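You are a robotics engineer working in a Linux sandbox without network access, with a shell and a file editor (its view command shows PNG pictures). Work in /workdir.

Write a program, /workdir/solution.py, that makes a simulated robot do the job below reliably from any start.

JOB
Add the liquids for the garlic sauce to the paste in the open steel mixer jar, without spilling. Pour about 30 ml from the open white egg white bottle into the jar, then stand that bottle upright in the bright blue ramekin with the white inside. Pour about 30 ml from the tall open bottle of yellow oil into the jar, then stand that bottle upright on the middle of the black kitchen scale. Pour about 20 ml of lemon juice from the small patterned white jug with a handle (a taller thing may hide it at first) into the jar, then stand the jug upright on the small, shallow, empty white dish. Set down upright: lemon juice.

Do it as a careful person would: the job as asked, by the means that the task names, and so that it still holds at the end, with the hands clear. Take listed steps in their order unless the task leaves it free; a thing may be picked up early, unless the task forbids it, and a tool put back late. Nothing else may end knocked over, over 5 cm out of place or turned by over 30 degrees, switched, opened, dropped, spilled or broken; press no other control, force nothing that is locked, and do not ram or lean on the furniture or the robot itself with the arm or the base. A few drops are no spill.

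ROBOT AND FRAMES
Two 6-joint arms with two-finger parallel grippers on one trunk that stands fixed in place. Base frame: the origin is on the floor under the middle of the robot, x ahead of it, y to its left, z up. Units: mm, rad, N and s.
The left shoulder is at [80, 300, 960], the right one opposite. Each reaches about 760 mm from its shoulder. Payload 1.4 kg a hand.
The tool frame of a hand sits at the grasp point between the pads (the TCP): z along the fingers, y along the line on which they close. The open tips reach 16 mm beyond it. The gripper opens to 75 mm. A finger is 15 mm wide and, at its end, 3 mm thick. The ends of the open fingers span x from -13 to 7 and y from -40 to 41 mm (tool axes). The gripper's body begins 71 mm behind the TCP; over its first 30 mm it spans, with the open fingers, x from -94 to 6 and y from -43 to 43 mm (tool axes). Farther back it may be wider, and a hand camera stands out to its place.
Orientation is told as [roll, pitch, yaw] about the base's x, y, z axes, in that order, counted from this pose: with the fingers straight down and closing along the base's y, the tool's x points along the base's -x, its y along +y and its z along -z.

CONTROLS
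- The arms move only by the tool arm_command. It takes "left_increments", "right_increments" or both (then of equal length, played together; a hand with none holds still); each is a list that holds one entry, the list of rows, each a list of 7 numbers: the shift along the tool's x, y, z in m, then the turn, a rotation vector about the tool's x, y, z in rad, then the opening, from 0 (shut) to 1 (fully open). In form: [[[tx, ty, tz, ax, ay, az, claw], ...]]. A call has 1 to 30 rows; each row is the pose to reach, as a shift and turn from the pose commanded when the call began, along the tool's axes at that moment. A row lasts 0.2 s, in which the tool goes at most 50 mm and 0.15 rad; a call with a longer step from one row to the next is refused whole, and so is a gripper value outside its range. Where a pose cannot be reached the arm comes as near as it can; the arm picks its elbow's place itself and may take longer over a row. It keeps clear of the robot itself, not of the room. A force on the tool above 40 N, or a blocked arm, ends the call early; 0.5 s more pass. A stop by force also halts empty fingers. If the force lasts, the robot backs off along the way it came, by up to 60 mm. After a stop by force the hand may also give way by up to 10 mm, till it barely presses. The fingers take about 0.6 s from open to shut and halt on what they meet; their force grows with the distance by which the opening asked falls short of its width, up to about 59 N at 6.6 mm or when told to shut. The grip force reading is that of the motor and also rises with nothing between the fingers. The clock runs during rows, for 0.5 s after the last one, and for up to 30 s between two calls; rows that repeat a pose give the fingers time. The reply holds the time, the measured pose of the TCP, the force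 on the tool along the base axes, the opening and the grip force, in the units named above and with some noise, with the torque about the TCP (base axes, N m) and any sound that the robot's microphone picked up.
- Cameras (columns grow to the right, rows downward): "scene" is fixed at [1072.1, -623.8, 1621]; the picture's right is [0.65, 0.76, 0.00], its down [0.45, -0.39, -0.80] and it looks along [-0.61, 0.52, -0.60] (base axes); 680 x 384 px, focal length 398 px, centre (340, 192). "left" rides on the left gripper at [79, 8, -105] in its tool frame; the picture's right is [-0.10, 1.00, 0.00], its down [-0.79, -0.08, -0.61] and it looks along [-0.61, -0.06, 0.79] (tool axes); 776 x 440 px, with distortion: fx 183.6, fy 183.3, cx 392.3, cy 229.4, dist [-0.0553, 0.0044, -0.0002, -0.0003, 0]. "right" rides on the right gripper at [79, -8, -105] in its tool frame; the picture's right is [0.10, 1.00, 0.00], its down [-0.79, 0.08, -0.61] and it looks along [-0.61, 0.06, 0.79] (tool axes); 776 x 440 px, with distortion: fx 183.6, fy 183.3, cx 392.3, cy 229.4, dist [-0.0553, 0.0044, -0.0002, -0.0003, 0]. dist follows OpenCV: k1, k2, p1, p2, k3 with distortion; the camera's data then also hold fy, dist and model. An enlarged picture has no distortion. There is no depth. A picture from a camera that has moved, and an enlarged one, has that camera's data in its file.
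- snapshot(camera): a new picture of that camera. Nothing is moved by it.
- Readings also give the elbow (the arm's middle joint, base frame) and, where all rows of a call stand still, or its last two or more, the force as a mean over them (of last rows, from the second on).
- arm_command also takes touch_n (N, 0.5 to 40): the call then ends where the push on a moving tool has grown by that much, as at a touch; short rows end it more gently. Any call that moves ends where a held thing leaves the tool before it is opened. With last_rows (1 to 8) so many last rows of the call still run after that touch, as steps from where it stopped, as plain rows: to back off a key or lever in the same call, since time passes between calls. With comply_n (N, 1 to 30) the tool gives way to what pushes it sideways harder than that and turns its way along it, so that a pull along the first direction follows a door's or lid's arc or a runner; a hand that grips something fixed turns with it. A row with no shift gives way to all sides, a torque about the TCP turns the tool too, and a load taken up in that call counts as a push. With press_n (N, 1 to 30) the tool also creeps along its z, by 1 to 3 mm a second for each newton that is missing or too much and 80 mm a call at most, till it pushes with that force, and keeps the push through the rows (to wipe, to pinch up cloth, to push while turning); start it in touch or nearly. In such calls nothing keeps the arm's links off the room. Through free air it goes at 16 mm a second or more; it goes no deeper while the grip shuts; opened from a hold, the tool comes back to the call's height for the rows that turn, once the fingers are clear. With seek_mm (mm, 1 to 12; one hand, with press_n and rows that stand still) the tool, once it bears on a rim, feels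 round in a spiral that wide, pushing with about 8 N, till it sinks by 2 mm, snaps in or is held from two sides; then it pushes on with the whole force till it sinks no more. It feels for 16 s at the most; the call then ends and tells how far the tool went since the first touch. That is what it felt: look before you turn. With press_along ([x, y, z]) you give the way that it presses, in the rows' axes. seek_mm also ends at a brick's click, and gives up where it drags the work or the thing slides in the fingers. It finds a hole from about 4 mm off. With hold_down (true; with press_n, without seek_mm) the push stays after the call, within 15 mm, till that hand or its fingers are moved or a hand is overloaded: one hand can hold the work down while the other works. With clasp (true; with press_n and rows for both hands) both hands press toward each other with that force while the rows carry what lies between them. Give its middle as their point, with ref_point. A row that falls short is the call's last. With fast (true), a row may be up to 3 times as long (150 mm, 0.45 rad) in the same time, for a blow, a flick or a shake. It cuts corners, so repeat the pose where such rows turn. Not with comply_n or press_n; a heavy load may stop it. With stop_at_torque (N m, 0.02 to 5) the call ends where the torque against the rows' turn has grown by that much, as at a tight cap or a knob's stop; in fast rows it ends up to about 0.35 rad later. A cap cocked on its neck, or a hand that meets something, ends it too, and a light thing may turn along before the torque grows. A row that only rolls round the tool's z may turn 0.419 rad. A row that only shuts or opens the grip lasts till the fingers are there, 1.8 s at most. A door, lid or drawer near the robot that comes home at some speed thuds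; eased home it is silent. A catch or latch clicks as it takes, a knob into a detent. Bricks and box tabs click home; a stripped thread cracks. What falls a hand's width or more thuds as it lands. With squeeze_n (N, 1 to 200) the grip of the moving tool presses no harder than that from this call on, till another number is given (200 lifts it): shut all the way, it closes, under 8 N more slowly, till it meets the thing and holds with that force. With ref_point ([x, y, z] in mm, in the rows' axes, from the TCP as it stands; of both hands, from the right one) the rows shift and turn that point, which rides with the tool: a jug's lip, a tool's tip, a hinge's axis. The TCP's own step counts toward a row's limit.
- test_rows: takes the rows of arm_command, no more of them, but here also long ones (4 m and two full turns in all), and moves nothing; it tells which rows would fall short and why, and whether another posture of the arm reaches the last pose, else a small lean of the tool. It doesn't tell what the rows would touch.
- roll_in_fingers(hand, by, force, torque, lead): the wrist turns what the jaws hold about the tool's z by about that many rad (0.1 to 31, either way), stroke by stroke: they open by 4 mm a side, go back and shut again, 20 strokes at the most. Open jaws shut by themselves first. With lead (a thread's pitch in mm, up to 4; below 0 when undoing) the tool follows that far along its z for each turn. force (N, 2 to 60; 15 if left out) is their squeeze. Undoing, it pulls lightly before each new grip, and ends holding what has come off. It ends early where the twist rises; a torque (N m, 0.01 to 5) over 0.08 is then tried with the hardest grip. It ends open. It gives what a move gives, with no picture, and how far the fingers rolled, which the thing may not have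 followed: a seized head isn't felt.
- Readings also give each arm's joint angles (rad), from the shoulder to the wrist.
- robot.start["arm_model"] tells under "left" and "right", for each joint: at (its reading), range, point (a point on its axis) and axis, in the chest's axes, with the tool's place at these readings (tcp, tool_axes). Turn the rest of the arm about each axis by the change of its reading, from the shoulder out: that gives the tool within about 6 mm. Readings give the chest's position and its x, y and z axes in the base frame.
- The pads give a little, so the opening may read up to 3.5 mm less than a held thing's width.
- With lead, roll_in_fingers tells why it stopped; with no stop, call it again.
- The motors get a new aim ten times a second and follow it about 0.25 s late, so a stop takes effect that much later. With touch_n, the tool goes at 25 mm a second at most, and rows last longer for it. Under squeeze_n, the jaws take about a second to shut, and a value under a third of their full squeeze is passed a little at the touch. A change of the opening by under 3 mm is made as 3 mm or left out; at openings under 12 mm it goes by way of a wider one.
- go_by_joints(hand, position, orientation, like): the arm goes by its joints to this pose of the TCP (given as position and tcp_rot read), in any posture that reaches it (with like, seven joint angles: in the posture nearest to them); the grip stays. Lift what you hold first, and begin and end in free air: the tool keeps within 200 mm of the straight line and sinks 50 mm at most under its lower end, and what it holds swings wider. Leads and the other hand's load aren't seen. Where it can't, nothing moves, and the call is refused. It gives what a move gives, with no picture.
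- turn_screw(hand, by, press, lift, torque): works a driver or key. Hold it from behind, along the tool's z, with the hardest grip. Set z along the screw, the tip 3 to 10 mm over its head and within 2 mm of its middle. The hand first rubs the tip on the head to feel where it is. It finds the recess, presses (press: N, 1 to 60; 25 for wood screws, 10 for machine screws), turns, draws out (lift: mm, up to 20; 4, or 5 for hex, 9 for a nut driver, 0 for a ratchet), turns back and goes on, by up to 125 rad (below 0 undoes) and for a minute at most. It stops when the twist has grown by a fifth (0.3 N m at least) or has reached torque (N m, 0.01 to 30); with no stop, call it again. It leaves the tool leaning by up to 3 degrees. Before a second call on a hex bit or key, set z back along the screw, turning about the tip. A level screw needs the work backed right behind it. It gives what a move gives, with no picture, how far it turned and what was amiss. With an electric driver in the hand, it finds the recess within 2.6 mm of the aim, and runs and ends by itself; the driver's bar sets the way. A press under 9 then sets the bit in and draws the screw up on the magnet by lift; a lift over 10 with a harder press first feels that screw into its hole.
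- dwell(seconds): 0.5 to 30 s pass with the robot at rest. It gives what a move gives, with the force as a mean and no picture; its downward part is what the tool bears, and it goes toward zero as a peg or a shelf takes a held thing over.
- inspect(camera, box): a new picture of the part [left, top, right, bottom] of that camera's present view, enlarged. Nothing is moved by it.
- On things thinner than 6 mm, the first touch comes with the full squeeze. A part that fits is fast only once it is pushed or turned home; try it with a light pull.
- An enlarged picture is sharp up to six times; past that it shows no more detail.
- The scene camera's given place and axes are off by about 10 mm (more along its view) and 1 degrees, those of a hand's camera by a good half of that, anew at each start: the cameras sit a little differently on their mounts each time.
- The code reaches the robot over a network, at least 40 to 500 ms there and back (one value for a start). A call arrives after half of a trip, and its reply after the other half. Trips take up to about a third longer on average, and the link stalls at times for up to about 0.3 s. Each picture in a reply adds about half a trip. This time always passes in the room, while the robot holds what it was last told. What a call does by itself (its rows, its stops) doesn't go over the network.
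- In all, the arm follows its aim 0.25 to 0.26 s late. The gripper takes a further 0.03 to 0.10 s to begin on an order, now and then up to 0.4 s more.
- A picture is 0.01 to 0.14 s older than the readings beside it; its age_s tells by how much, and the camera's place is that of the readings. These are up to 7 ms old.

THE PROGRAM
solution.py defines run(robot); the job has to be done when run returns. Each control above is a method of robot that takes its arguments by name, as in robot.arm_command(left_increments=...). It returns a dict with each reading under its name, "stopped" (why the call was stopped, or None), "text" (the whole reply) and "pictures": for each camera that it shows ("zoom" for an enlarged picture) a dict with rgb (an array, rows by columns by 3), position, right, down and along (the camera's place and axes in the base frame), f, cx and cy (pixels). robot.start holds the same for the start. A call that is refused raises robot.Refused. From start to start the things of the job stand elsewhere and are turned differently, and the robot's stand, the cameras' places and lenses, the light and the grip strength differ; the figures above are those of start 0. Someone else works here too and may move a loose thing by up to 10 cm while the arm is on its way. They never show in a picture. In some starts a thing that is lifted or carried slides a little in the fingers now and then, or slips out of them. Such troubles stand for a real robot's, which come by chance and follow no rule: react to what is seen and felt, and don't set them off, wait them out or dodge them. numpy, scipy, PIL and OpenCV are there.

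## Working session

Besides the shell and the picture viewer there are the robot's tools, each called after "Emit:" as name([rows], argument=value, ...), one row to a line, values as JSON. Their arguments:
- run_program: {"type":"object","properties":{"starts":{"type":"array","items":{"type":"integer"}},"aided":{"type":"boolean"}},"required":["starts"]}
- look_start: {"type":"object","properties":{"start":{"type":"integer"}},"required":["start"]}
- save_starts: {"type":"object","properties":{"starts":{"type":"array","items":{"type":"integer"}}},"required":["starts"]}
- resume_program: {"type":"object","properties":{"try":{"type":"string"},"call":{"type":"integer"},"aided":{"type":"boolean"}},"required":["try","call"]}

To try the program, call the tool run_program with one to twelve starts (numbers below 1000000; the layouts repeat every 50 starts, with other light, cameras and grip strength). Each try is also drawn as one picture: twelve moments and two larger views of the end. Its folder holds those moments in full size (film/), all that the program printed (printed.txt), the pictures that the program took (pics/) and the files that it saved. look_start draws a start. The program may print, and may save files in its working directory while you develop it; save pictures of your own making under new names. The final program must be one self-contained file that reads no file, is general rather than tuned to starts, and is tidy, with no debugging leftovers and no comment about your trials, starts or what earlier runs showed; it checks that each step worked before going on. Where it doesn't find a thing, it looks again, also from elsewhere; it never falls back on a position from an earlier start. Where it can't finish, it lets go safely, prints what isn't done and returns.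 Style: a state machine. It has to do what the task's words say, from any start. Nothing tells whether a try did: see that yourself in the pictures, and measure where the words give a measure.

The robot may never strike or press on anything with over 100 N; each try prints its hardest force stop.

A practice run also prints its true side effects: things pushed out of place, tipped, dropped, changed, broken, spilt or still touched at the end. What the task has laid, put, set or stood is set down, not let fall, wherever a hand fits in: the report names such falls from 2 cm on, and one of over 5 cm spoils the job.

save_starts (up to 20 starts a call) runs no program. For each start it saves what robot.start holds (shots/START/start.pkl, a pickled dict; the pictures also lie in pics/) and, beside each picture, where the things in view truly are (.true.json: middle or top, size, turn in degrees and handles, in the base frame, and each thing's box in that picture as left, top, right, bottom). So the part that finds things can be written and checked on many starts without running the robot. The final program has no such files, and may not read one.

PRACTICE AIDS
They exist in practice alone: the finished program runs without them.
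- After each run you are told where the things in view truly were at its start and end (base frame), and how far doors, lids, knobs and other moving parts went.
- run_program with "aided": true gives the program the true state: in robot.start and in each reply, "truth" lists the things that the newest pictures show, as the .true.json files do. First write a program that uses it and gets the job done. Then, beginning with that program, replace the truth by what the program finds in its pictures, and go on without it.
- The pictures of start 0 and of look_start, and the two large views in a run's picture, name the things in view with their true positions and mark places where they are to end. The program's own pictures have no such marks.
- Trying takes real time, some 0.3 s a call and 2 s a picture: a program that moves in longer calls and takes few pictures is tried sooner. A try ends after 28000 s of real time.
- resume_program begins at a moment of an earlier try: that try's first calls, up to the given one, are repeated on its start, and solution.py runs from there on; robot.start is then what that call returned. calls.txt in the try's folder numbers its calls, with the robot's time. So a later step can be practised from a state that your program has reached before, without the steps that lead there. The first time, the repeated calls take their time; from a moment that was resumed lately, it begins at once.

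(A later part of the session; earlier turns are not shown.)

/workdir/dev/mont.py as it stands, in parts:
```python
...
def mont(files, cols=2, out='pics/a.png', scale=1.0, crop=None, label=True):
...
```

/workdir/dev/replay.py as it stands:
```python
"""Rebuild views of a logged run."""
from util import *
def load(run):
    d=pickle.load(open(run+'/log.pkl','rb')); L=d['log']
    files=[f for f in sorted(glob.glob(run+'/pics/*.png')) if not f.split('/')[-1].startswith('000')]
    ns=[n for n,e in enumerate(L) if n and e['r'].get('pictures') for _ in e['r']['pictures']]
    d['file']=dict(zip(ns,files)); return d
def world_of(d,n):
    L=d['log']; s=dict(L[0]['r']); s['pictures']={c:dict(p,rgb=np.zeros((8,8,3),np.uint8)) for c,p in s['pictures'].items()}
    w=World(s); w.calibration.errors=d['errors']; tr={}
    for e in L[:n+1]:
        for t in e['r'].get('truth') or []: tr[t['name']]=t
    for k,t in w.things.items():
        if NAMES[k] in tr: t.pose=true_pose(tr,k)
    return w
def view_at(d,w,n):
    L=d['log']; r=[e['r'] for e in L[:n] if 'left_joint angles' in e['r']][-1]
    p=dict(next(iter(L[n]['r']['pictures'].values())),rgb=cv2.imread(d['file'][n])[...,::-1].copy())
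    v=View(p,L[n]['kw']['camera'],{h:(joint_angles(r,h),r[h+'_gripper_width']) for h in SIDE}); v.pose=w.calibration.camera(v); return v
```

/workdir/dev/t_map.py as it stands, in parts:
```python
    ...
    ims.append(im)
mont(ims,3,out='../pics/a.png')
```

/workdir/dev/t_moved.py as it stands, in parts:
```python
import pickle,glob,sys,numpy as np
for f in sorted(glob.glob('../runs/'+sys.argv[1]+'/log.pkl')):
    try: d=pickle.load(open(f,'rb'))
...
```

Emit:
run_program(starts=[2,5,10,28], aided=true)

```text
start 2: the program ran to its end; ended at 328 s after 323 calls; force stops 0; side effects: none; picture: runs/021_start2/film.png
truly, at the start (base frame, mm): egg white bottle middle [507.0, 181.0, 969.0], turned -60.0 degrees; steel mixer jar middle [554.0, -20.0, 986.0], turned -180.0 degrees; ramekin middle [568.0, 311.0, 923.0], turned -142.0 degrees; oil bottle middle [537.0, -210.0, 1009.0], turned -100.0 degrees; kitchen scale pan top [498.0, -350.0, 918.0], turned -90.0 degrees; lemon juice jug middle [630.0, -225.0, 940.0], turned -90.0 degrees; dip dish middle [387.0, -150.0, 913.0], turned -177.0 degrees; kitchen scale tare button middle [394.0, -405.0, 919.0], slid to -0.0 (shut 0.0, open 2.0); egg white bottle cap middle [450.0, 350.0, 908.0], turned -90.0 degrees; kitchen scale middle [480.0, -350.0, 909.0], turned -90.0 degrees; lid clip middle [410.0, 591.0, 918.0], turned to 0.0 degrees (shut 0.0, open 95.0); lid clip middle [536.0, 534.0, 918.0], turned to 0.0 degrees (shut 0.0, open 95.0); domed lid middle [490.0, 600.0, 950.0], turned -90.0 degrees; small feed cap middle [490.0, 600.0, 1004.0], turned -90.0 degrees; top drawer middle [589.0, -58.0, 779.0], slid to 0.0 (shut 0.0, open 475.0); salt pot middle [650.0, -515.0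, 920.0], turned -90.0 degrees
truly, at the end (base frame, mm): egg white bottle middle [573.0, 312.0, 977.0], turned -44.0 degrees; steel mixer jar middle [554.0, -20.0, 986.0], turned 180.0 degrees; ramekin middle [568.0, 311.0, 923.0], turned -142.0 degrees; oil bottle middle [539.0, -210.0, 1009.0], turned -99.0 degrees; kitchen scale pan top [498.0, -350.0, 918.0], turned -90.0 degrees; lemon juice jug middle [630.0, -225.0, 940.0], turned -90.0 degrees; dip dish middle [387.0, -150.0, 913.0], turned -177.0 degrees; kitchen scale tare button middle [394.0, -405.0, 919.0], slid to -0.0 (shut 0.0, open 2.0); kitchen scale middle [480.0, -350.0, 909.0], turned -90.0 degrees; egg white bottle cap middle [450.0, 350.0, 908.0], turned -90.0 degrees; small feed cap middle [490.0, 600.0, 1004.0], turned -90.0 degrees; lid clip middle [410.0, 591.0, 918.0], turned to 0.0 degrees (shut 0.0, open 95.0); lid clip middle [536.0, 534.0, 918.0], turned to 0.0 degrees (shut 0.0, open 95.0); domed lid middle [490.0, 600.0, 950.0], turned -90.0 degrees; salt pot middle [650.0, -515.0, 920.0], turned -90.0 degrees
truly, parts that move: kitchen scale tare button slides from 0 (shut) to 2 (open) mm: -0 at the start, -0 to -0 on the way, -0 at the end; lid clip turns from 0 (shut) to 95 (open) degrees: 0 at the start, 0 to 0 on the way, 0 at the end; lid clip turns from 0 (shut) to 95 (open) degrees: 0 at the start, 0 to 0 on the way, 0 at the end; top drawer slides from 0 (shut) to 475 (open) mm: 0 at the start, 0 to 0 on the way, 0 at the end; speed dial turns from 0 (shut) to 120 (open) degrees: 0 at the start, 0 to 0 on the way, 0 at the end; overload reset button slides from 0 (shut) to 3 (open) mm: -0 at the start, -0 to -0 on the way, -0 at the end; drive coupler turns from 0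 (shut) to 360 (open) degrees: -0 at the start, -0 to -0 on the way, -0 at the end; lid clip turns from 0 (shut) to 95 (open) degrees: 0 at the start, 0 to 0 on the way, 0 at the end
sim 327.9 real 1143 MB 390 poured {'egg': 29, 'oil': 0, 'jug': 0} left ['oil', 'jug'] ["164 pour: the jar's mouth is out of sight", '167 tip_back: only about 0 ml have run from the oil bottle', "184 pour: the jar's mouth is out of sight", '187 tip_back: only about 0 ml have run from the oil bottle', "205 pour: the jar's mouth is out of sight", '208 tip_back: only about 0 ml have run from the oil bottle', "225 pour: the jar's mouth is out of sight", '228 tip_back: only about 0 ml have run from the oil bottle', "248 pour: the jar's mouth is out of sight", '251 tip_back: only about 0 ml have run from the oil bottle', "268 pour: the jar's mouth is out of sight", '271 tip_back: only about 0 ml have run from the oil bottle', "288 pour: the jar's mouth is out of sight", '291 tip_back: only about 0 ml have run from the oil bottle', "308 pour: the jar's mouth is out of sight", '311 tip_back: only about 0 ml have run from the oil bottle']

start 5: the program ran to its end; ended at 420 s after 314 calls; force stops 0; side effects: none; picture: runs/021_start5/film.png
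truly, at the start (base frame, mm): egg white bottle middle [468.0, 152.0, 969.0], turned 167.0 degrees; steel mixer jar middle [541.0, 4.0, 986.0], turned 87.0 degrees; ramekin middle [579.0, 184.0, 923.0], turned 73.0 degrees; oil bottle middle [520.0, -158.0, 1009.0], turned 102.0 degrees; kitchen scale pan top [498.0, -350.0, 918.0], turned -90.0 degrees; lemon juice jug middle [646.0, -201.0, 940.0], turned -91.0 degrees; dip dish middle [390.0, -97.0, 913.0], turned -85.0 degrees; kitchen scale tare button middle [394.0, -405.0, 919.0], slid to -0.0 (shut 0.0, open 2.0); egg white bottle cap middle [450.0, 350.0, 908.0], turned -90.0 degrees; kitchen scale middle [480.0, -350.0, 909.0], turned -90.0 degrees; lid clip middle [410.0, 591.0, 918.0], turned to 0.0 degrees (shut 0.0, open 95.0); lid clip middle [536.0, 534.0, 918.0], turned to 0.0 degrees (shut 0.0, open 95.0); domed lid middle [490.0, 600.0, 950.0], turned -90.0 degrees; small feed cap middle [490.0, 600.0, 1004.0], turned -90.0 degrees; top drawer middle [589.0, -58.0, 779.0], slid to 0.0 (shut 0.0, open 475.0); salt pot middle [650.0, -515.0, 920.0], turned -90.0 degrees
truly, at the end (base frame, mm): egg white bottle middle [583.0, 183.0, 977.0], turned 179.0 degrees; steel mixer jar middle [541.0, 4.0, 986.0], turned 87.0 degrees; ramekin middle [579.0, 184.0, 923.0], turned 73.0 degrees; oil bottle middle [520.0, -160.0, 1009.0], turned 95.0 degrees; kitchen scale pan top [498.0, -350.0, 918.0], turned -90.0 degrees; lemon juice jug middle [646.0, -201.0, 940.0], turned -91.0 degrees; dip dish middle [390.0, -97.0, 913.0], turned -85.0 degrees; kitchen scale tare button middle [394.0, -405.0, 919.0], slid to -0.0 (shut 0.0, open 2.0); egg white bottle cap middle [450.0, 350.0, 908.0], turned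 -90.0 degrees; kitchen scale middle [480.0, -350.0, 909.0], turned -90.0 degrees; small feed cap middle [490.0, 600.0, 1004.0], turned -90.0 degrees; lid clip middle [410.0, 591.0, 918.0], turned to 0.0 degrees (shut 0.0, open 95.0); lid clip middle [536.0, 534.0, 918.0], turned to 0.0 degrees (shut 0.0, open 95.0); domed lid middle [490.0, 600.0, 950.0], turned -90.0 degrees; salt pot middle [650.0, -515.0, 920.0], turned -90.0 degrees; speed dial middle [662.0, 103.0, 970.0], turned to 0.0 degrees (shut 0.0, open 120.0)
truly, parts that move: kitchen scale tare button slides from 0 (shut) to 2 (open) mm: -0 at the start, -0 to -0 on the way, -0 at the end; lid clip turns from 0 (shut) to 95 (open) degrees: 0 at the start, 0 to 0 on the way, 0 at the end; lid clip turns from 0 (shut) to 95 (open) degrees: 0 at the start, 0 to 0 on the way, 0 at the end; top drawer slides from 0 (shut) to 475 (open) mm: 0 at the start, 0 to 0 on the way, 0 at the end; speed dial turns from 0 (shut) to 120 (open) degrees: 0 at the start, 0 to 0 on the way, 0 at the end; lid clip turns from 0 (shut) to 95 (open) degrees: 0 at the start, 0 to 0 on the way, 0 at the end; overload reset button slides from 0 (shut) to 3 (open) mm: -0 at the start, -0 to -0 on the way, -0 at the end; drive coupler turns from 0 (shut) to 360 (open) degrees: -0 at the start, -0 to -0 on the way, -0 at the end
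sim 419.8 real 1057 MB 423 poured {'egg': 28, 'oil': 0, 'jug': 0} left ['oil', 'jug'] ["157 pour: the jar's mouth is out of sight", '160 tip_back: only about 0 ml have run from the oil bottle', "177 pour: the jar's mouth is out of sight", '180 tip_back: only about 0 ml have run from the oil bottle', "198 pour: the jar's mouth is out of sight", '201 tip_back: only about 0 ml have run from the oil bottle', "218 pour: the jar's mouth is out of sight", '221 tip_back: only about 0 ml have run from the oil bottle', "238 pour: the jar's mouth is out of sight", '241 tip_back: only about 0 ml have run from the oil bottle', "259 pour: the jar's mouth is out of sight", '262 tip_back: only about 0 ml have run from the oil bottle', "279 pour: the jar's mouth is out of sight", '282 tip_back: only about 0 ml have run from the oil bottle', "299 pour: the jar's mouth is out of sight", '302 tip_back: only about 0 ml have run from the oil bottle']

start 10: the program ran to its end; ended at 444 s after 435 calls; force stops 0; side effects: lemon jug is still touched; picture: runs/021_start10/film.png
truly, at the start (base frame, mm): egg white bottle middle [659.0, 166.0, 969.0], turned -116.0 degrees; steel mixer jar middle [630.0, -3.0, 986.0], turned 176.0 degrees; ramekin middle [674.0, 342.0, 923.0], turned 66.0 degrees; oil bottle middle [637.0, -170.0, 1009.0], turned 76.0 degrees; kitchen scale pan top [598.0, -350.0, 918.0], turned -90.0 degrees; lemon juice jug middle [741.0, -284.0, 940.0], turned 81.0 degrees; dip dish middle [507.0, -180.0, 913.0], turned -24.0 degrees; kitchen scale tare button middle [494.0, -405.0, 919.0], slid to -0.0 (shut 0.0, open 2.0); egg white bottle cap middle [550.0, 350.0, 908.0], turned -90.0 degrees; kitchen scale middle [580.0, -350.0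, 909.0], turned -90.0 degrees; lid clip middle [510.0, 591.0, 918.0], turned to 0.0 degrees (shut 0.0, open 95.0); lid clip middle [636.0, 534.0, 918.0], turned to 0.0 degrees (shut 0.0, open 95.0); domed lid middle [590.0, 600.0, 950.0], turned -90.0 degrees; small feed cap middle [590.0, 600.0, 1004.0], turned -90.0 degrees; top drawer middle [689.0, -58.0, 779.0], slid to 0.0 (shut 0.0, open 475.0); salt pot middle [750.0, -515.0, 920.0], turned -90.0 degrees
truly, at the end (base frame, mm): egg white bottle middle [677.0, 346.0, 977.0], turned -100.0 degrees; steel mixer jar middle [630.0, -3.0, 986.0], turned 176.0 degrees; ramekin middle [674.0, 342.0, 923.0], turned 66.0 degrees; oil bottle middle [603.0, -349.0, 1027.0], turned 70.0 degrees; kitchen scale pan top [598.0, -350.0, 918.0], turned -90.0 degrees; lemon juice jug middle [510.0, -51.0, 1086.0], turned 44.0 degrees; dip dish middle [507.0, -180.0, 913.0], turned -24.0 degrees; egg white bottle cap middle [550.0, 350.0, 908.0], turned -90.0 degrees; speed dial middle [762.0, 103.0, 970.0], turned to 0.0 degrees (shut 0.0, open 120.0); kitchen scale middle [580.0, -350.0, 909.0], turned -90.0 degrees; small feed cap middle [590.0, 600.0, 1004.0], turned -90.0 degrees; lid clip middle [510.0, 591.0, 918.0], turned to 0.0 degrees (shut 0.0, open 95.0); top drawer middle [689.0, -58.0, 779.0], slid to 0.0 (shut 0.0, open 475.0); kitchen scale tare button middle [494.0, -405.0, 919.0], slid to -0.0 (shut 0.0, open 2.0); domed lid middle [590.0, 600.0, 950.0], turned -90.0 degrees; drive coupler middle [850.0, 150.0, 1075.0], turned to -0.0 degrees (shut 0.0, open 360.0)
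truly, parts that move: kitchen scale tare button slides from 0 (shut) to 2 (open) mm: -0 at the start, -0 to -0 on the way, -0 at the end; lid clip turns from 0 (shut) to 95 (open) degrees: 0 at the start, 0 to 0 on the way, 0 at the end; lid clip turns from 0 (shut) to 95 (open) degrees: 0 at the start, 0 to 0 on the way, 0 at the end; top drawer slides from 0 (shut) to 475 (open) mm: 0 at the start, 0 to 0 on the way, 0 at the end; speed dial turns from 0 (shut) to 120 (open) degrees: 0 at the start, 0 to 0 on the way, 0 at the end; overload reset button slides from 0 (shut) to 3 (open) mm: -0 at the start, -0 to -0 on the way, -0 at the end; drive coupler turns from 0 (shut) to 360 (open) degrees: -0 at the start, -0 to -0 on the way, -0 at the end; lid clip turns from 0 (shut) to 95 (open) degrees: 0 at the start, 0 to 0 on the way, 0 at the end
/workdir/dev/sol.py:617: RuntimeWarning: Mean of empty slice.
  score[inside] = view.edge_support(places[inside, None] + points, normals, tolerance).mean(1)
  ret = um.true_divide(
sim 431.3 real 2443 MB 441 poured {'egg': 29, 'oil': 27, 'jug': 14} left ['jug'] ['238 reach_in: the jug is not where it was', '337 tip_back: only about 12 ml have run from the lemon juice jug', "368 pour: the jar's mouth is out of sight", '371 tip_back: only about 13 ml have run from the lemon juice jug', "398 pour: the jar's mouth is out of sight", '401 tip_back: only about 14 ml have run from the lemon juice jug', '408 put_back: no free way for the right hand', '414 put_back: no free way for the right hand', '420 put_back: no free way for the right hand', '426 put_back: no free way for the right hand', '432 put_back: no free way for the right hand', '433 put_back: no free way for the right hand', '434 put_back: no free way for the right hand',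 '435 put_back: no free way for the right hand']

start 28: the program ran to its end; ended at 527 s after 387 calls; force stops 0; side effects: none; picture: runs/021_start28/film.png
truly, at the start (base frame, mm): egg white bottle middle [539.0, 123.0, 969.0], turned 10.0 degrees; steel mixer jar middle [654.0, -20.0, 986.0], turned -180.0 degrees; ramekin middle [662.0, 337.0, 923.0], turned -24.0 degrees; oil bottle middle [636.0, -198.0, 1009.0], turned 172.0 degrees; kitchen scale pan top [598.0, -350.0, 918.0], turned -90.0 degrees; lemon juice jug middle [728.0, -201.0, 940.0], turned 89.0 degrees; dip dish middle [515.0, -185.0, 913.0], turned 35.0 degrees; kitchen scale tare button middle [494.0, -405.0, 919.0], slid to -0.0 (shut 0.0, open 2.0); egg white bottle cap middle [550.0, 350.0, 908.0], turned -90.0 degrees; kitchen scale middle [580.0, -350.0, 909.0], turned -90.0 degrees; lid clip middle [510.0, 591.0, 918.0], turned to 0.0 degrees (shut 0.0, open 95.0); lid clip middle [636.0, 534.0, 918.0], turned to 0.0 degrees (shut 0.0, open 95.0); domed lid middle [590.0, 600.0, 950.0], turned -90.0 degrees; small feed cap middle [590.0, 600.0, 1004.0], turned -90.0 degrees; top drawer middle [689.0, -58.0, 779.0], slid to 0.0 (shut 0.0, open 475.0); whipping rotor middle [670.0, -20.0, 941.0], turned to -0.0 degrees (shut 0.0, open 360.0)
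truly, at the end (base frame, mm): egg white bottle middle [666.0, 339.0, 977.0], turned 33.0 degrees; steel mixer jar middle [654.0, -20.0, 986.0], turned 180.0 degrees; ramekin middle [662.0, 337.0, 923.0], turned -24.0 degrees; oil bottle middle [601.0, -350.0, 1027.0], turned 145.0 degrees; kitchen scale pan top [598.0, -350.0, 918.0], turned -90.0 degrees; lemon juice jug middle [534.0, -173.0, 948.0], turned 53.0 degrees; dip dish middle [515.0, -185.0, 913.0], turned 35.0 degrees; kitchen scale tare button middle [494.0, -405.0, 919.0], slid to -0.0 (shut 0.0, open 2.0); egg white bottle cap middle [550.0, 350.0, 908.0], turned -90.0 degrees; kitchen scale middle [580.0, -350.0, 909.0], turned -90.0 degrees; small feed cap middle [590.0, 600.0, 1004.0], turned -90.0 degrees; lid clip middle [510.0, 591.0, 918.0], turned to 0.0 degrees (shut 0.0, open 95.0); domed lid middle [590.0, 600.0, 950.0], turned -90.0 degrees; lid clip middle [636.0, 534.0, 918.0], turned to 0.0 degrees (shut 0.0, open 95.0)
truly, parts that move: kitchen scale tare button slides from 0 (shut) to 2 (open) mm: -0 at the start, -0 to -0 on the way, -0 at the end; lid clip turns from 0 (shut) to 95 (open) degrees: 0 at the start, 0 to 0 on the way, 0 at the end; lid clip turns from 0 (shut) to 95 (open) degrees: 0 at the start, 0 to 0 on the way, 0 at the end; top drawer slides from 0 (shut) to 475 (open) mm: 0 at the start, 0 to 0 on the way, 0 at the end; whipping rotor turns from 0 (shut) to 360 (open) degrees: -0 at the start, -0 to -0 on the way, -0 at the end; overload reset button slides from 0 (shut) to 3 (open) mm: -0 at the start, -0 to -0 on the way, -0 at the end; speed dial turns from 0 (shut) to 120 (open) degrees: 0 at the start, 0 to 0 on the way, 0 at the end; drive coupler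 turns from 0 (shut) to 360 (open) degrees: -0 at the start, -0 to -0 on the way, -0 at the end
sim 527.2 real 2348 MB 410 poured {'egg': 29, 'oil': 28, 'jug': 19} left [] []
```

```bash
cd /workdir && cut -c1-170 runs/021_start28/notes.txt | grep -v stays
```

```text
  0 STATE survey 0.00
 20 find jar 3.09 [0.56 0.37 0.37 0.63 0.66 0.54 0.55 0.60 0.28 0.28 0.65 0.65 0.61 0.58 0.66 0.61]
 20 find oil 2.97 [0.40 0.36 0.49 0.41 0.59 0.48 0.50 0.41 0.53 0.49 0.61 0.51 0.56 0.53 0.62]
 20 find egg 3.47 [0.35 0.50 0.64 0.47 0.55 0.56 0.55 0.55 0.68 0.48 0.62 0.51 0.60 0.60 0.67]
 20 find ramekin 3.28 [0.61 0.48 0.70 0.30 0.43 0.78 0.75 0.72 0.42 0.57 0.59 0.76 0.56]
 20 find scale 4.54 [0.87 0.67 0.78 0.82 0.86 0.86 0.78 0.85 0.87 0.93 0.90]
 20 find dish 4.65 [0.67 0.66 0.77 0.74 0.88 0.79 0.81 0.80 0.90 0.94 0.94]
 20 find jug 1.68 [0.65 0.22 0.14 0.64 0.71 0.71 0.30 0.60 0.64 0.47 0.58]
 20 STATE choose 26.20
   vs truth: shift [ 4.3 -0.2] egg[-0.4  1.4] oil[ 1.3 -0.6] jug[0.9 0.1]-0d jar[0.7 0. ]1d ramekin[-0.1  1.9] dish[ 0.  -0.2] scale[-0.  -0.8]0d missing []
 20 STATE approach 26.20
 25 find oil 0.50 [0.47 0.48 0.37 0.40]
 25 grip 11.72 left -20.00 84 15
 27 sight egg 0.55 1.00 [-2.8  0.6  0.4  0.2 -0.2 -0. ]
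 29 sight egg 0.58 1.00 [ 1.2 -1.5 -0.2  0.1 -0.3 -0. ]
 30 STATE reach_in 70.20
 31 sight egg 0.56 1.00 [-3.8  1.4  0.4  0.3  0.5  0. ]
 34 sight egg 0.56 1.00 [ 0.3  0.5 -0.3  0.2  0.5  0. ]
 36 sight egg 0.52 1.00 [-0.4 -0.1  1.   0.3  0.5  0. ]
 37 STATE close 79.00
 38 closed 55.40
 40 held [0.64 0.28 0.33 0.23] 0.99 [ 2.1 -0.3  0.3  0.3  0.6  0. ] 2.35 55.40
 40 STATE choose 83.70
 40 STATE carry_to_jar 83.70
 45 find oil 0.57 [0.47 0.47 0.48 0.38]
 45 pour 10.14 -117.50 26 20 aside -90.00
 47 sight jar 0.52 0.66 [-3.1  1.3  0.9 -0.2  0.4 -0.5]
 50 held [0.62 0.29 0.32 0.23] 0.99 [-0.4  0.1 -0.2  0.   0.3 -0. ] 1.83 55.40
 50 sight jar 0.47 0.42 [ 3.6 -1.9 -0.3  0.1  0.2 -0.4]
 50 STATE tip_over 96.60
 52 held [0.60 0.30 0.29 0.23] 0.99 [ 0.1 -0.1  0.1  0.  -0.2  0. ] 1.23 55.40
 54 watch 0.54 0.65 [-2.3  0.3 -0.7  0.2 -0.1 -1.7]
 55 STATE pour 102.60
 57    t 105.90 cmd 60.00 tilt 60.11 flow 0.00 model 0.00 poured 0.00 fill 167.08 rows 139
 59    t 108.40 cmd 63.00 tilt 62.78 flow 0.00 model 0.00 poured 0.00 fill 166.21 rows 139
 61    t 111.00 cmd 66.00 tilt 65.84 flow 0.00 model 0.00 poured 0.00 fill 164.68 rows 139
 63    t 113.60 cmd 69.00 tilt 68.99 flow 0.00 model 0.00 poured 0.00 fill 161.99 rows 139
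 65    t 116.30 cmd 72.00 tilt 71.91 flow 0.00 model 0.00 poured 0.00 fill 157.56 rows 139
 67    t 118.90 cmd 75.00 tilt 75.16 flow 0.00 model 0.00 poured 0.00 fill 148.16 rows 139
 69    t 121.10 cmd 77.08 tilt 76.90 flow 0.00 model 0.00 poured 0.00 fill 140.37 rows 139
 71    t 123.30 cmd 78.82 tilt 78.68 flow 1.61 model 2.28 poured 1.66 fill 155.93 rows 139
 73    t 125.20 cmd 78.89 tilt 78.68 flow 0.45 model 0.79 poured 4.28 fill 157.33 rows 139
 75    t 127.00 cmd 79.53 tilt 79.46 flow 0.70 model 2.70 poured 6.51 fill 157.46 rows 139
 77    t 128.80 cmd 79.68 tilt 79.79 flow 0.85 model 2.09 poured 10.24 fill 157.60 rows 139
 79    t 130.60 cmd 79.95 tilt 79.79 flow 0.00 model 0.80 poured 12.55 fill 156.78 rows 139
 81    t 132.40 cmd 80.57 tilt 80.57 flow 1.17 model 2.82 poured 15.34 fill 157.38 rows 137
 83    t 134.20 cmd 80.71 tilt 80.57 flow 1.72 model 1.11 poured 18.34 fill 157.41 rows 136
 85    t 136.00 cmd 81.22 tilt 81.07 flow 2.88 model 2.03 poured 20.60 fill 157.25 rows 125
 87    t 137.80 cmd 81.53 tilt 81.45 flow 0.45 model 2.04 poured 23.94 fill 157.51 rows 124
 89    t 139.60 cmd 81.80 tilt 81.95 flow 2.08 model 2.43 poured 27.30 fill 157.45 rows 123
 89 STATE tip_back 139.60
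 92 poured 29.32
 92 STATE choose 147.70
 92 STATE carry_to_goal 147.70
 98 find oil 0.66 [0.48 0.48 0.52 0.43]
 99 held [0.62 0.27 0.33 0.23] 0.99 [ 0.  -0.   0.1 -0.1 -0.1 -0. ] 1.67 55.40
 99 placing 27.56
101 sight ramekin 0.00 0.00 [ 0.  0.  0.  0.  0. -0.]
106 sight ramekin 0.75 0.11 [ 0.3  5.1  0.2  0.  -0.   0. ]
110 STATE set_down 167.80
111 held [0.62 0.42 0.30 0.22] 0.99 [0.1 0.4 0.  0.4 0.1 0. ] 1.19 55.40
111 sight ramekin 0.61 0.45 [-2.4  6.5  1.4  0.2 -0.3 -0. ]
115 over [0.  0.1 5.9 0.1 0.1 0.4]
117 down [-0.1  0.8  1.1 -0.1 -0.7  0.1] [ 0.1  0.5 -0.2  0.4  0.  -0.2]
117 STATE release 177.40
120 sight egg 0.47 0.96 [-0.4  0.   1.2  0.5  1.4 -0. ]
120 sight ramekin 0.51 0.84 [-0.5 -2.1 -0.  -0.1  0.2 -0. ]
120 seated [0.1 2.1 1.2] 1.47
120 STATE choose 181.40
120 STATE approach 181.40
126 find oil 0.46 [0.47 0.48 0.35 0.39]
126 grip 16.36 right 19.87 80 31
128 sight oil 0.52 1.00 [ 0.4  0.  -0.1 -0.4 -0.3 -0. ]
130 sight oil 0.57 1.00 [-0.3  1.6  0.4  0.2  0.1 -0. ]
131 STATE reach_in 197.80
132 sight oil 0.65 1.00 [-0.6 -3.9  1.   0.   0.3 -0. ]
134 sight oil 0.62 0.95 [-0.3  0.3  1.7 -0.1  0.3 -0. ]
136 sight oil 0.56 0.76 [-0.8  0.   0.7 -0.3  1.8 -0. ]
136 STATE close 203.50
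137 closed 61.30
139 held [0.65 0.45 0.26 0.26] 0.63 [-0.7  0.8  0.9 -1.1  3.5 -0. ] 1.95 61.30
139 STATE choose 209.00
139 STATE carry_to_jar 209.00
144 pour 18.28 99.40 15 20 aside 80.00
146 sight jar 0.46 0.69 [ 1.1 -1.4  1.6 -0.5  0.4  0.4]
149 held [0.62 0.62 0.30 0.31] 0.63 [ 0.2  0.4  0.1  0.4 -0.1  0. ] 2.61 61.30
149 sight jar 0.51 0.64 [-0.5  0.4 -0.  -0.6  0.1 -2.2]
149 STATE tip_over 223.90
151 held [0.63 0.63 0.34 0.34] 0.63 [-0.5  0.  -0.3  0.3  0.7  0. ] 1.52 61.30
153 watch 0.58 0.64 [-0.6  1.6  1.  -0.1 -0.7  3.9]
154 STATE pour 230.70
156    t 234.00 cmd 68.00 tilt 68.22 flow 0.00 model 0.00 poured 0.00 fill 215.00 rows 138
158    t 236.80 cmd 71.00 tilt 71.12 flow 0.00 model 0.00 poured 0.00 fill 215.00 rows 138
160    t 239.40 cmd 74.00 tilt 74.42 flow 0.00 model 0.00 poured 0.00 fill 215.00 rows 138
162    t 242.10 cmd 77.00 tilt 76.82 flow 0.00 model 0.00 poured 0.00 fill 215.00 rows 138
164    t 244.80 cmd 80.00 tilt 80.10 flow 0.00 model 0.00 poured 0.00 fill 214.82 rows 138
166    t 247.40 cmd 83.00 tilt 83.07 flow 0.00 model 0.00 poured 0.00 fill 209.85 rows 138
168    t 249.60 cmd 84.93 tilt 85.12 flow 0.00 model 0.00 poured 0.00 fill 193.89 rows 138
170    t 251.40 cmd 85.96 tilt 86.54 flow 1.55 model 1.67 poured 0.71 fill 208.72 rows 138
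172    t 253.20 cmd 85.96 tilt 86.51 flow 1.95 model 1.17 poured 4.20 fill 215.93 rows 138
174    t 255.10 cmd 86.07 tilt 86.51 flow 0.62 model 0.71 poured 5.82 fill 215.91 rows 138
176    t 256.90 cmd 86.31 tilt 86.53 flow 0.58 model 0.56 poured 6.93 fill 216.02 rows 138
178    t 258.70 cmd 86.59 tilt 87.23 flow 3.03 model 5.06 poured 10.17 fill 216.45 rows 138
180    t 260.50 cmd 86.59 tilt 87.22 flow 0.60 model 2.23 poured 16.36 fill 216.46 rows 138
182    t 262.30 cmd 86.59 tilt 87.22 flow 0.45 model 1.28 poured 19.52 fill 216.36 rows 138
184    t 264.20 cmd 86.71 tilt 87.19 flow 1.15 model 0.69 poured 21.28 fill 216.49 rows 138
186    t 265.90 cmd 86.94 tilt 87.19 flow 0.99 model 0.52 poured 22.15 fill 216.61 rows 138
188    t 267.60 cmd 87.23 tilt 87.68 flow 1.45 model 3.14 poured 24.48 fill 217.14 rows 138
188 STATE tip_back 267.60
191 poured 27.60
191 STATE choose 275.90
191 STATE carry_to_goal 275.90
198 held [0.62 0.62 0.34 0.35] 0.63 [ 0.3 -0.2  0.1 -0.2 -0.2 -0. ] 2.23 61.30
198 placing 35.00
200 sight scale 0.91 0.24 [ 3.9 -0.6  0.9  0.  -0.  -0.8]
205 sight scale 0.97 0.32 [ 1.9 -4.6  1.3 -0.2  0.  -0.2]
206 STATE set_down 293.10
207 held [0.67 0.66 0.33 0.34] 0.63 [-0.3 -0.4 -0.2 -0.6  0.4 -0. ] 1.57 61.30
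207 sight scale 0.99 0.34 [-1.8 -0.4  0.1 -0.1 -0.  -0. ]
209 over [-0.1 -0.1  4.5  0.   0.2  0. ]
211 down [ 2.   0.7  2.1 -0.2 -1.   0.2] [-0.1  0.3  0.2  0.5  0.1  0.1]
211 STATE release 299.90
214 sight oil 0.64 0.88 [3.1 1.8 1.5 0.  1.1 0. ]
214 sight scale 0.97 0.57 [-1.8  1.1 -0.4 -0.2 -0.1  0.1]
214 seated [4.9 0.7 1.9] 1.08
214 STATE choose 303.80
214 STATE approach 303.80
220 grip -14.98 right 7.11 64 28
222 sight jug 0.62 1.00 [-0.6 -1.  -0.4 -0.  -0.2 -0.3]
224 sight jug 0.55 1.00 [ 0.7 -1.7  1.2  0.1 -0.1 -0.6]
225 STATE reach_in 318.80
226 sight jug 0.52 1.00 [-1.7 -0.4  0.5  0.  -0.1 -0.1]
228 sight jug 0.51 1.00 [ 1.2 -2.8  0.5  0.2 -0.1  1. ]
230 sight jug 0.46 0.92 [-5.9  4.6  2.6 -0.1 -0.   0.7]
232 STATE close 328.80
233 closed 48.90
235 held [0.58 0.60 0.15 0.10] 0.93 [ 3.5  0.8  0.8  0.7 -2.8 -2.6] 1.73 48.90
235 STATE choose 333.40
235 STATE carry_to_jar 333.40
The lemon juice jug has to be gripped anew to be poured.
240 STATE put_back 333.40
244 over [ 0.7 -0.4  5.   0.1 -0.  -0.2]
246 down [ 3.3  0.5  1.2  0.2 -1.2 -0.1] [-0.   0.   0.3  1.  -0.1 -0.1]
248 STATE choose 350.50
248 STATE approach 350.50
254 grip -8.89 right 7.06 64 28
256 sight jug 0.65 1.00 [ 2.4  4.4 -3.1 -0.  -0.3  0.7]
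258 sight jug 0.61 1.00 [ 4.3 -0.3 -0.8  0.  -0.3  1.3]
259 STATE reach_in 365.60
260 sight jug 0.58 1.00 [-1.  -3.2  1.1 -0.3  0.3  0. ]
262 sight jug 0.56 1.00 [ 0.1  0.8  1.4 -0.1 -0.3 -0.1]
264 sight jug 0.47 1.00 [-0.5  0.7  1.6 -0.1  0.1  1.8]
264 STATE close 371.50
265 closed 48.50
267 held [0.58 0.56 0.17 0.10] 0.92 [-0.6 -0.  -0.5 -0.5 -4.1 -0.3] 2.20 48.50
267 STATE choose 376.90
267 STATE carry_to_jar 376.90
The lemon juice jug has to be gripped anew to be poured.
272 STATE put_back 376.90
275 over [-0.4  0.3  5.8 -0.2  0.2  0.1]
277 down [ 2.9  2.3  1.2  0.2 -1.3  0.1] [-0.2  0.2 -0.2  1.3 -0.  -0.1]
279 STATE choose 393.10
279 STATE approach 393.10
285 grip -6.90 right 7.21 65 23
287 sight jug 0.64 1.00 [ 3.7  4.7 -3.5 -0.1 -0.2 -1.8]
289 sight jug 0.54 1.00 [ 2.1 -0.8  0.2 -0.3  0.3  0.2]
290 STATE reach_in 407.90
291 sight jug 0.60 1.00 [-1.4 -5.1  1.7 -0.2 -0.2 -1.8]
293 sight jug 0.55 1.00 [-0.7  0.4 -0.3 -0.1 -0.1  1.9]
295 sight jug 0.47 1.00 [-0.8  2.1  2.3 -0.   0.3  0.4]
298 STATE close 418.30
299 closed 48.50
301 held [0.55 0.56 0.19 0.15] 0.96 [ 1.6 -0.1 -1.  -0.3 -4.7 -0.1] 1.68 48.50
301 STATE choose 423.00
301 STATE carry_to_jar 423.00
306 pour -6.56 -80.69 36 20 aside -85.00
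308 sight jar 0.59 0.78 [-2.9 -2.2 -1.  -0.  -0.   1.9]
310 sight jar 0.49 0.74 [ 2.2  2.6  1.3 -0.4 -0.  -1.2]
313 held [0.56 0.52 0.25 0.15] 0.96 [-1.   0.3 -0.2  0.5  1.2 -2.1] 2.53 48.50
313 sight jar 0.49 0.66 [ 0.5 -0.5 -1.2  0.2  0.5 -0.6]
313 STATE tip_over 438.90
315 held [0.53 0.52 0.23 0.20] 0.96 [-0.8 -0.1 -0.3 -0.1  1.   0.5] 1.34 48.50
317 watch 0.57 0.65 [-1.6  1.2 -0.9 -0.3 -0.4  3.5]
318 STATE pour 444.40
320    t 447.60 cmd 52.00 tilt 51.65 flow 0.00 model 0.00 poured 0.00 fill 68.88 rows 69
322    t 450.10 cmd 55.00 tilt 54.47 flow 0.00 model 0.00 poured 0.00 fill 67.72 rows 69
324    t 452.60 cmd 58.00 tilt 57.48 flow 0.00 model 0.00 poured 0.00 fill 65.56 rows 67
326    t 455.20 cmd 61.00 tilt 60.63 flow 0.00 model 0.01 poured 0.00 fill 61.89 rows 67
328    t 457.70 cmd 64.00 tilt 63.31 flow 0.60 model 0.63 poured 0.55 fill 66.65 rows 67
330    t 459.60 cmd 64.86 tilt 64.35 flow 0.59 model 1.11 poured 1.99 fill 68.73 rows 67
332    t 461.50 cmd 65.52 tilt 65.13 flow 0.94 model 1.25 poured 4.02 fill 69.42 rows 59
334    t 463.50 cmd 66.15 tilt 65.95 flow 0.12 model 1.23 poured 6.03 fill 69.03 rows 59
336    t 465.30 cmd 66.74 tilt 66.33 flow 0.00 model 0.51 poured 4.31 fill 61.27 rows 59
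338    t 467.10 cmd 67.73 tilt 67.34 flow 0.00 model 0.03 poured 0.13 fill 49.42 rows 57
340    t 469.70 cmd 70.09 tilt 69.64 flow 0.51 model 0.70 poured 0.75 fill 51.34 rows 48
342    t 471.50 cmd 70.94 tilt 70.75 flow 0.00 model 0.08 poured 0.12 fill 42.04 rows 48
344    t 473.80 cmd 73.14 tilt 72.77 flow 1.04 model 1.09 poured 1.25 fill 45.05 rows 36
346    t 475.60 cmd 73.84 tilt 73.70 flow 1.31 model 1.37 poured 3.21 fill 45.40 rows 36
348    t 477.60 cmd 74.48 tilt 74.18 flow 0.12 model 0.90 poured 5.04 fill 45.13 rows 36
350    t 479.30 cmd 75.52 tilt 75.15 flow 0.23 model 1.33 poured 6.58 fill 45.06 rows 36
352    t 481.10 cmd 76.18 tilt 75.92 flow 0.18 model 1.21 poured 8.54 fill 44.91 rows 36
354    t 482.90 cmd 76.89 tilt 76.53 flow 0.31 model 1.05 poured 10.30 fill 44.86 rows 36
356    t 484.70 cmd 77.73 tilt 77.72 flow 0.69 model 1.51 poured 12.33 fill 44.93 rows 36
358    t 486.50 cmd 78.21 tilt 77.99 flow 0.00 model 0.83 poured 14.27 fill 44.86 rows 36
360    t 488.30 cmd 79.26 tilt 79.15 flow 0.83 model 1.37 poured 16.05 fill 44.97 rows 36
362    t 490.00 cmd 79.90 tilt 79.71 flow 0.00 model 1.07 poured 17.87 fill 44.94 rows 36
362 STATE tip_back 490.00
365 poured 18.77
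365 STATE choose 498.00
365 STATE carry_to_goal 498.00
372 held [0.59 0.59 0.21 0.19] 0.96 [ 0.6  0.6  0.2  0.5 -0.8  0.4] 1.65 48.50
372 placing 35.00
374 sight dish 0.79 0.27 [ 6.  -3.2 -1.4  0.3  0.1 -0. ]
375 STATE set_down 509.80
376 held [0.60 0.60 0.21 0.19] 0.94 [-1.  -0.2  0.2  0.1  2.1  2.1] 1.41 48.50
376 sight dish 0.59 0.89 [-1.3  0.1  2.5  0.5 -0.2 -0. ]
381 over [ 0.7 -0.5  6.   0.2  0.  -0.2]
383 down [ 2.6  1.5  2.6  0.3 -1.1  0.2] [-0.1  0.2  0.4  0.6  0.1  0. ]
383 STATE release 519.90
386 sight jug 0.52 0.93 [ 2.8  2.5  3.6  0.1  3.4 -0.5]
386 sight dish 0.69 0.83 [ 4.4  3.9 -1.3 -0.4  0.5 -0. ]
386 seated [-1.6 -1.4  4.9] 3.41
386 STATE choose 523.80
386 STATE withdraw 523.80
All three liquids are poured and their vessels stand in place.
```

View /workdir/runs/021_start28/film.png

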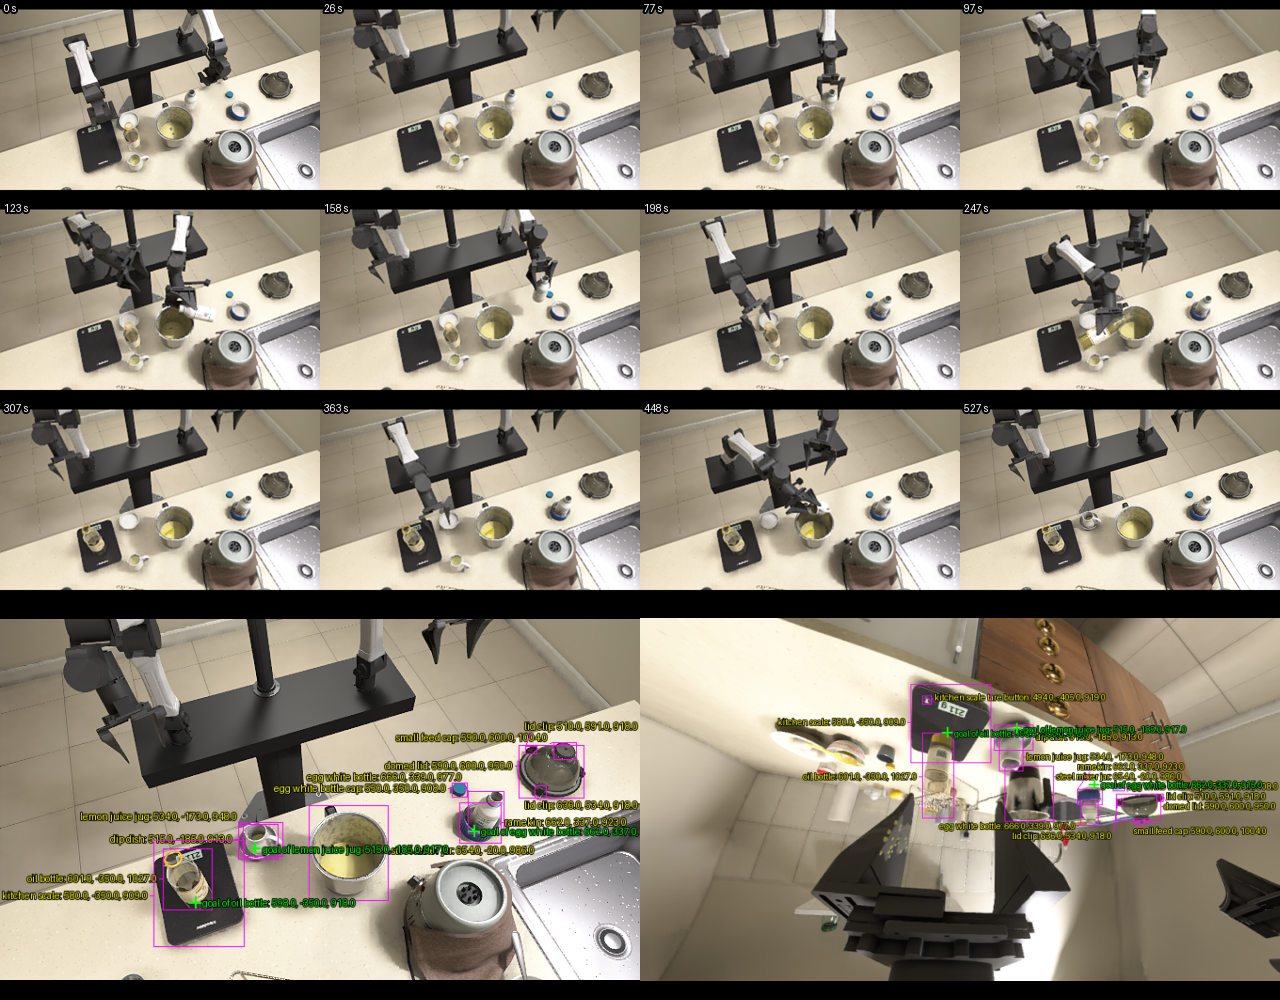

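```bash
cd /workdir && grep -v stays runs/021_start2/notes.txt | sed -n '75,120p' | cut -c1-150; cd dev && cat > t_z.py <<'E'
from replay import *
import sys
ims=[]
for a in sys.argv[3:]:
    r,ns=a.split(':'); d=load('../runs/'+r)
    for n in eval('['+ns+']'):
        im=cv2.imread(d['file'][n])
        if d['log'][n]['kw']['camera']!='scene': im=im[::-1,::-1].copy()
        cv2.putText(im,f'{r[-7:]} {n}',(4,26),0,0.9,(0,255,255),2); ims.append(im)
mont(ims,int(sys.argv[1]),out='../pics/a.png',scale=float(sys.argv[2]))
E
python3 t_z.py 4 0.5 "021_start28:317,318,*range(326,354,2)"
```

```text
137 sight oil 0.54 1.00 [-2.6 -3.7  0.9 -0.1  0.5 -0. ]
140 sight oil 0.53 1.00 [-0.1 -1.8  1.5 -0.1  0.5 -0. ]
142 sight oil 0.58 0.79 [-2.7  0.7 -1.6  0.1  0.7 -0. ]
142 STATE close 140.50
143 closed 59.60
145 held [0.62 0.47 0.32 0.29] 0.67 [0.7 0.4 1.4 0.2 0.7 0. ] 2.02 59.60
145 STATE choose 145.30
145 STATE carry_to_jar 145.30
150 pour 18.00 -61.62 0 20 aside -80.00
152 sight jar 0.49 0.97 [-4.7 -2.8 -2.1 -0.7  0.3 -0.3]
154 sight jar 0.53 0.42 [ 5.5  1.3  1.6 -0.7  0.  -3.7]
157 held [0.62 0.37 0.35 0.33] 0.67 [ 0.1  0.1  0.1  0.  -0.2  0. ] 1.92 59.60
157 sight jar 0.49 0.26 [-2.2  1.2  2.9  1.  -0.6  1.5]
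157 STATE tip_over 155.30
159 held [0.62 0.42 0.40 0.25] 0.67 [-0.4  0.1  0.2 -0.2  0.6  0. ] 2.12 59.60
161 watch 0.73 0.12 [-2.2 -0.6 -4.5  0.   0.  -0. ]
162 STATE pour 159.70
pour: the jar's mouth is out of sight
164 STATE recover 161.50
164 STATE tip_back 161.50
167 poured 0.00
tip back: only about 0 ml have run from the oil bottle
167 STATE recover 167.70
168 held [0.63 0.40 0.35 0.33] 0.67 [ 0.5 -0.1  0.1  0.1 -0.3  0. ] 2.55 59.60
168 STATE choose 167.70
168 STATE carry_to_jar 167.70
174 pour 18.00 -61.59 0 20 aside -80.00
177 held [0.63 0.39 0.36 0.35] 0.67 [-0.1  0.1  0.  -0.  -0.   0. ] 2.43 59.60
177 sight jar 0.46 0.26 [-0.5 -1.5  0.7  0.2 -0.  -0. ]
177 STATE tip_over 175.10
179 held [0.61 0.47 0.39 0.26] 0.67 [-0.4  0.   0.1 -0.3  0.6  0. ] 2.14 59.60
181 watch 0.58 0.52 [-2.4  3.1 -5.4 -0.1 -0.3  2.7]
182 STATE pour 179.50
pour: the jar's mouth is out of sight
184 STATE recover 181.40
184 STATE tip_back 181.40
187 poured 0.00
tip back: only about 0 ml have run from the oil bottle
187 STATE recover 187.60
188 held [0.60 0.38 0.37 0.34] 0.67 [ 0.4 -0.1  0.2  0.  -0.4  0. ] 2.08 59.60
188 STATE choose 187.60
188 STATE carry_to_jar 187.60
194 pour 18.00 -61.69 0 20 aside -80.00
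197 held [0.62 0.38 0.35 0.36] 0.67 [0.  0.3 0.  0.2 0.  0. ] 2.39 59.60
197 sight jar 0.49 0.26 [ 0.7  1.5 -0.5  1.1 -0.4 -0.1]
197 STATE tip_over 195.50
```

View /workdir/pics/a.png

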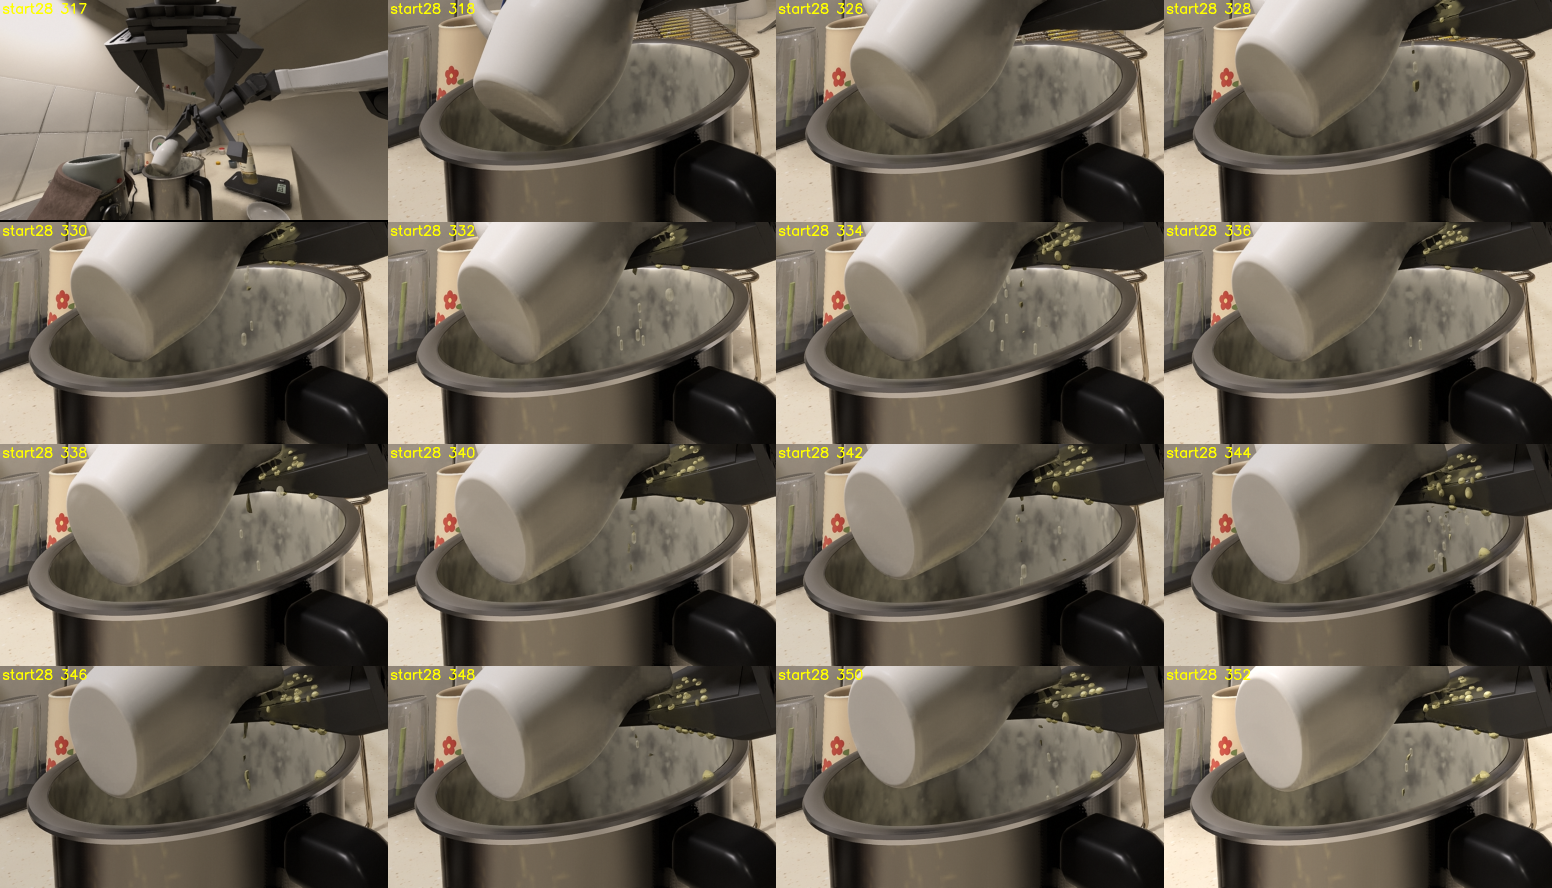

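```bash
cd /workdir/dev && grep -E "watch|pour |find|jug" ../runs/021_start5/notes.txt | grep -v stays | cut -c1-130| head -24;  grep -v stays ../runs/021_start10/notes.txt | sed -n '/^2[23][0-9] STATE appr/,/^337/p' | cut -c1-150 | head -120; python3 t_z.py 4 0.5 "021_start2:161,162,181,182,202,203,222,223" "021_start5:154,155,174,175"
```

```text
 20 find jar 4.40 [0.63 0.52 0.56 0.70 0.60 0.62 0.64 0.60 0.54 0.57 0.65 0.57 0.61 0.62 0.67 0.58]
 20 find oil 3.07 [0.48 0.43 0.58 0.53 0.63 0.60 0.59 0.33 0.50 0.53 0.61 0.57 0.61 0.55 0.59]
 20 find egg 2.27 [0.29 0.53 0.65 0.48 0.59 0.57 0.59 0.48 0.64 0.51 0.56 0.56]
 20 find ramekin 3.31 [0.41 0.66 0.79 0.49 0.58 0.65 0.61 0.75 0.70 0.75 0.57 0.69 0.43 0.39]
 20 find scale 4.05 [0.86 0.70 0.86 0.89 0.89 0.85 0.94 0.87 0.95 0.93]
 20 find dish 4.06 [0.66 0.67 0.74 0.76 0.77 0.77 0.71 0.74 0.76]
 20 find jug 1.60 [0.48 0.47 0.59 0.58 0.55 0.61]
   vs truth: shift [5.3 0.6] egg[0.1 2. ] oil[ 0.2 -0.1] jug[ 0. -1.]-0d jar[0.3 0. ]-1d ramekin[-0.2  1.3] dish[-0.6  1.1] scale[
 44 pour 18.28 -107.66 15 20 aside -70.00
 53 watch 0.65 0.76 [-6.3  2.8 -1.3  0.   0.1  0.6]
 54 STATE pour 90.40
143 pour 18.00 -59.63 0 20 aside -80.00
154 watch 0.66 0.31 [ 3.6 -3.3 -2.8  0.3  0.2 -9.5]
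155 STATE pour 204.50
167 pour 18.00 -59.15 0 20 aside -80.00
174 watch 0.60 0.40 [-0.9  0.2 -6.2 -0.2 -0.5 -1.9]
175 STATE pour 230.80
187 pour 18.00 -59.32 0 20 aside -80.00
194 watch 0.41 0.29 [-1.8  2.5 -3.5  0.1 -0.3 -3.7]
196 STATE pour 256.80
208 pour 18.00 -59.18 0 20 aside -80.00
215 watch 0.69 0.28 [ 3.7 -4.2 -3.   0.6  0.2 -9.6]
216 STATE pour 282.80
228 pour 18.00 -59.05 0 20 aside -80.00
```

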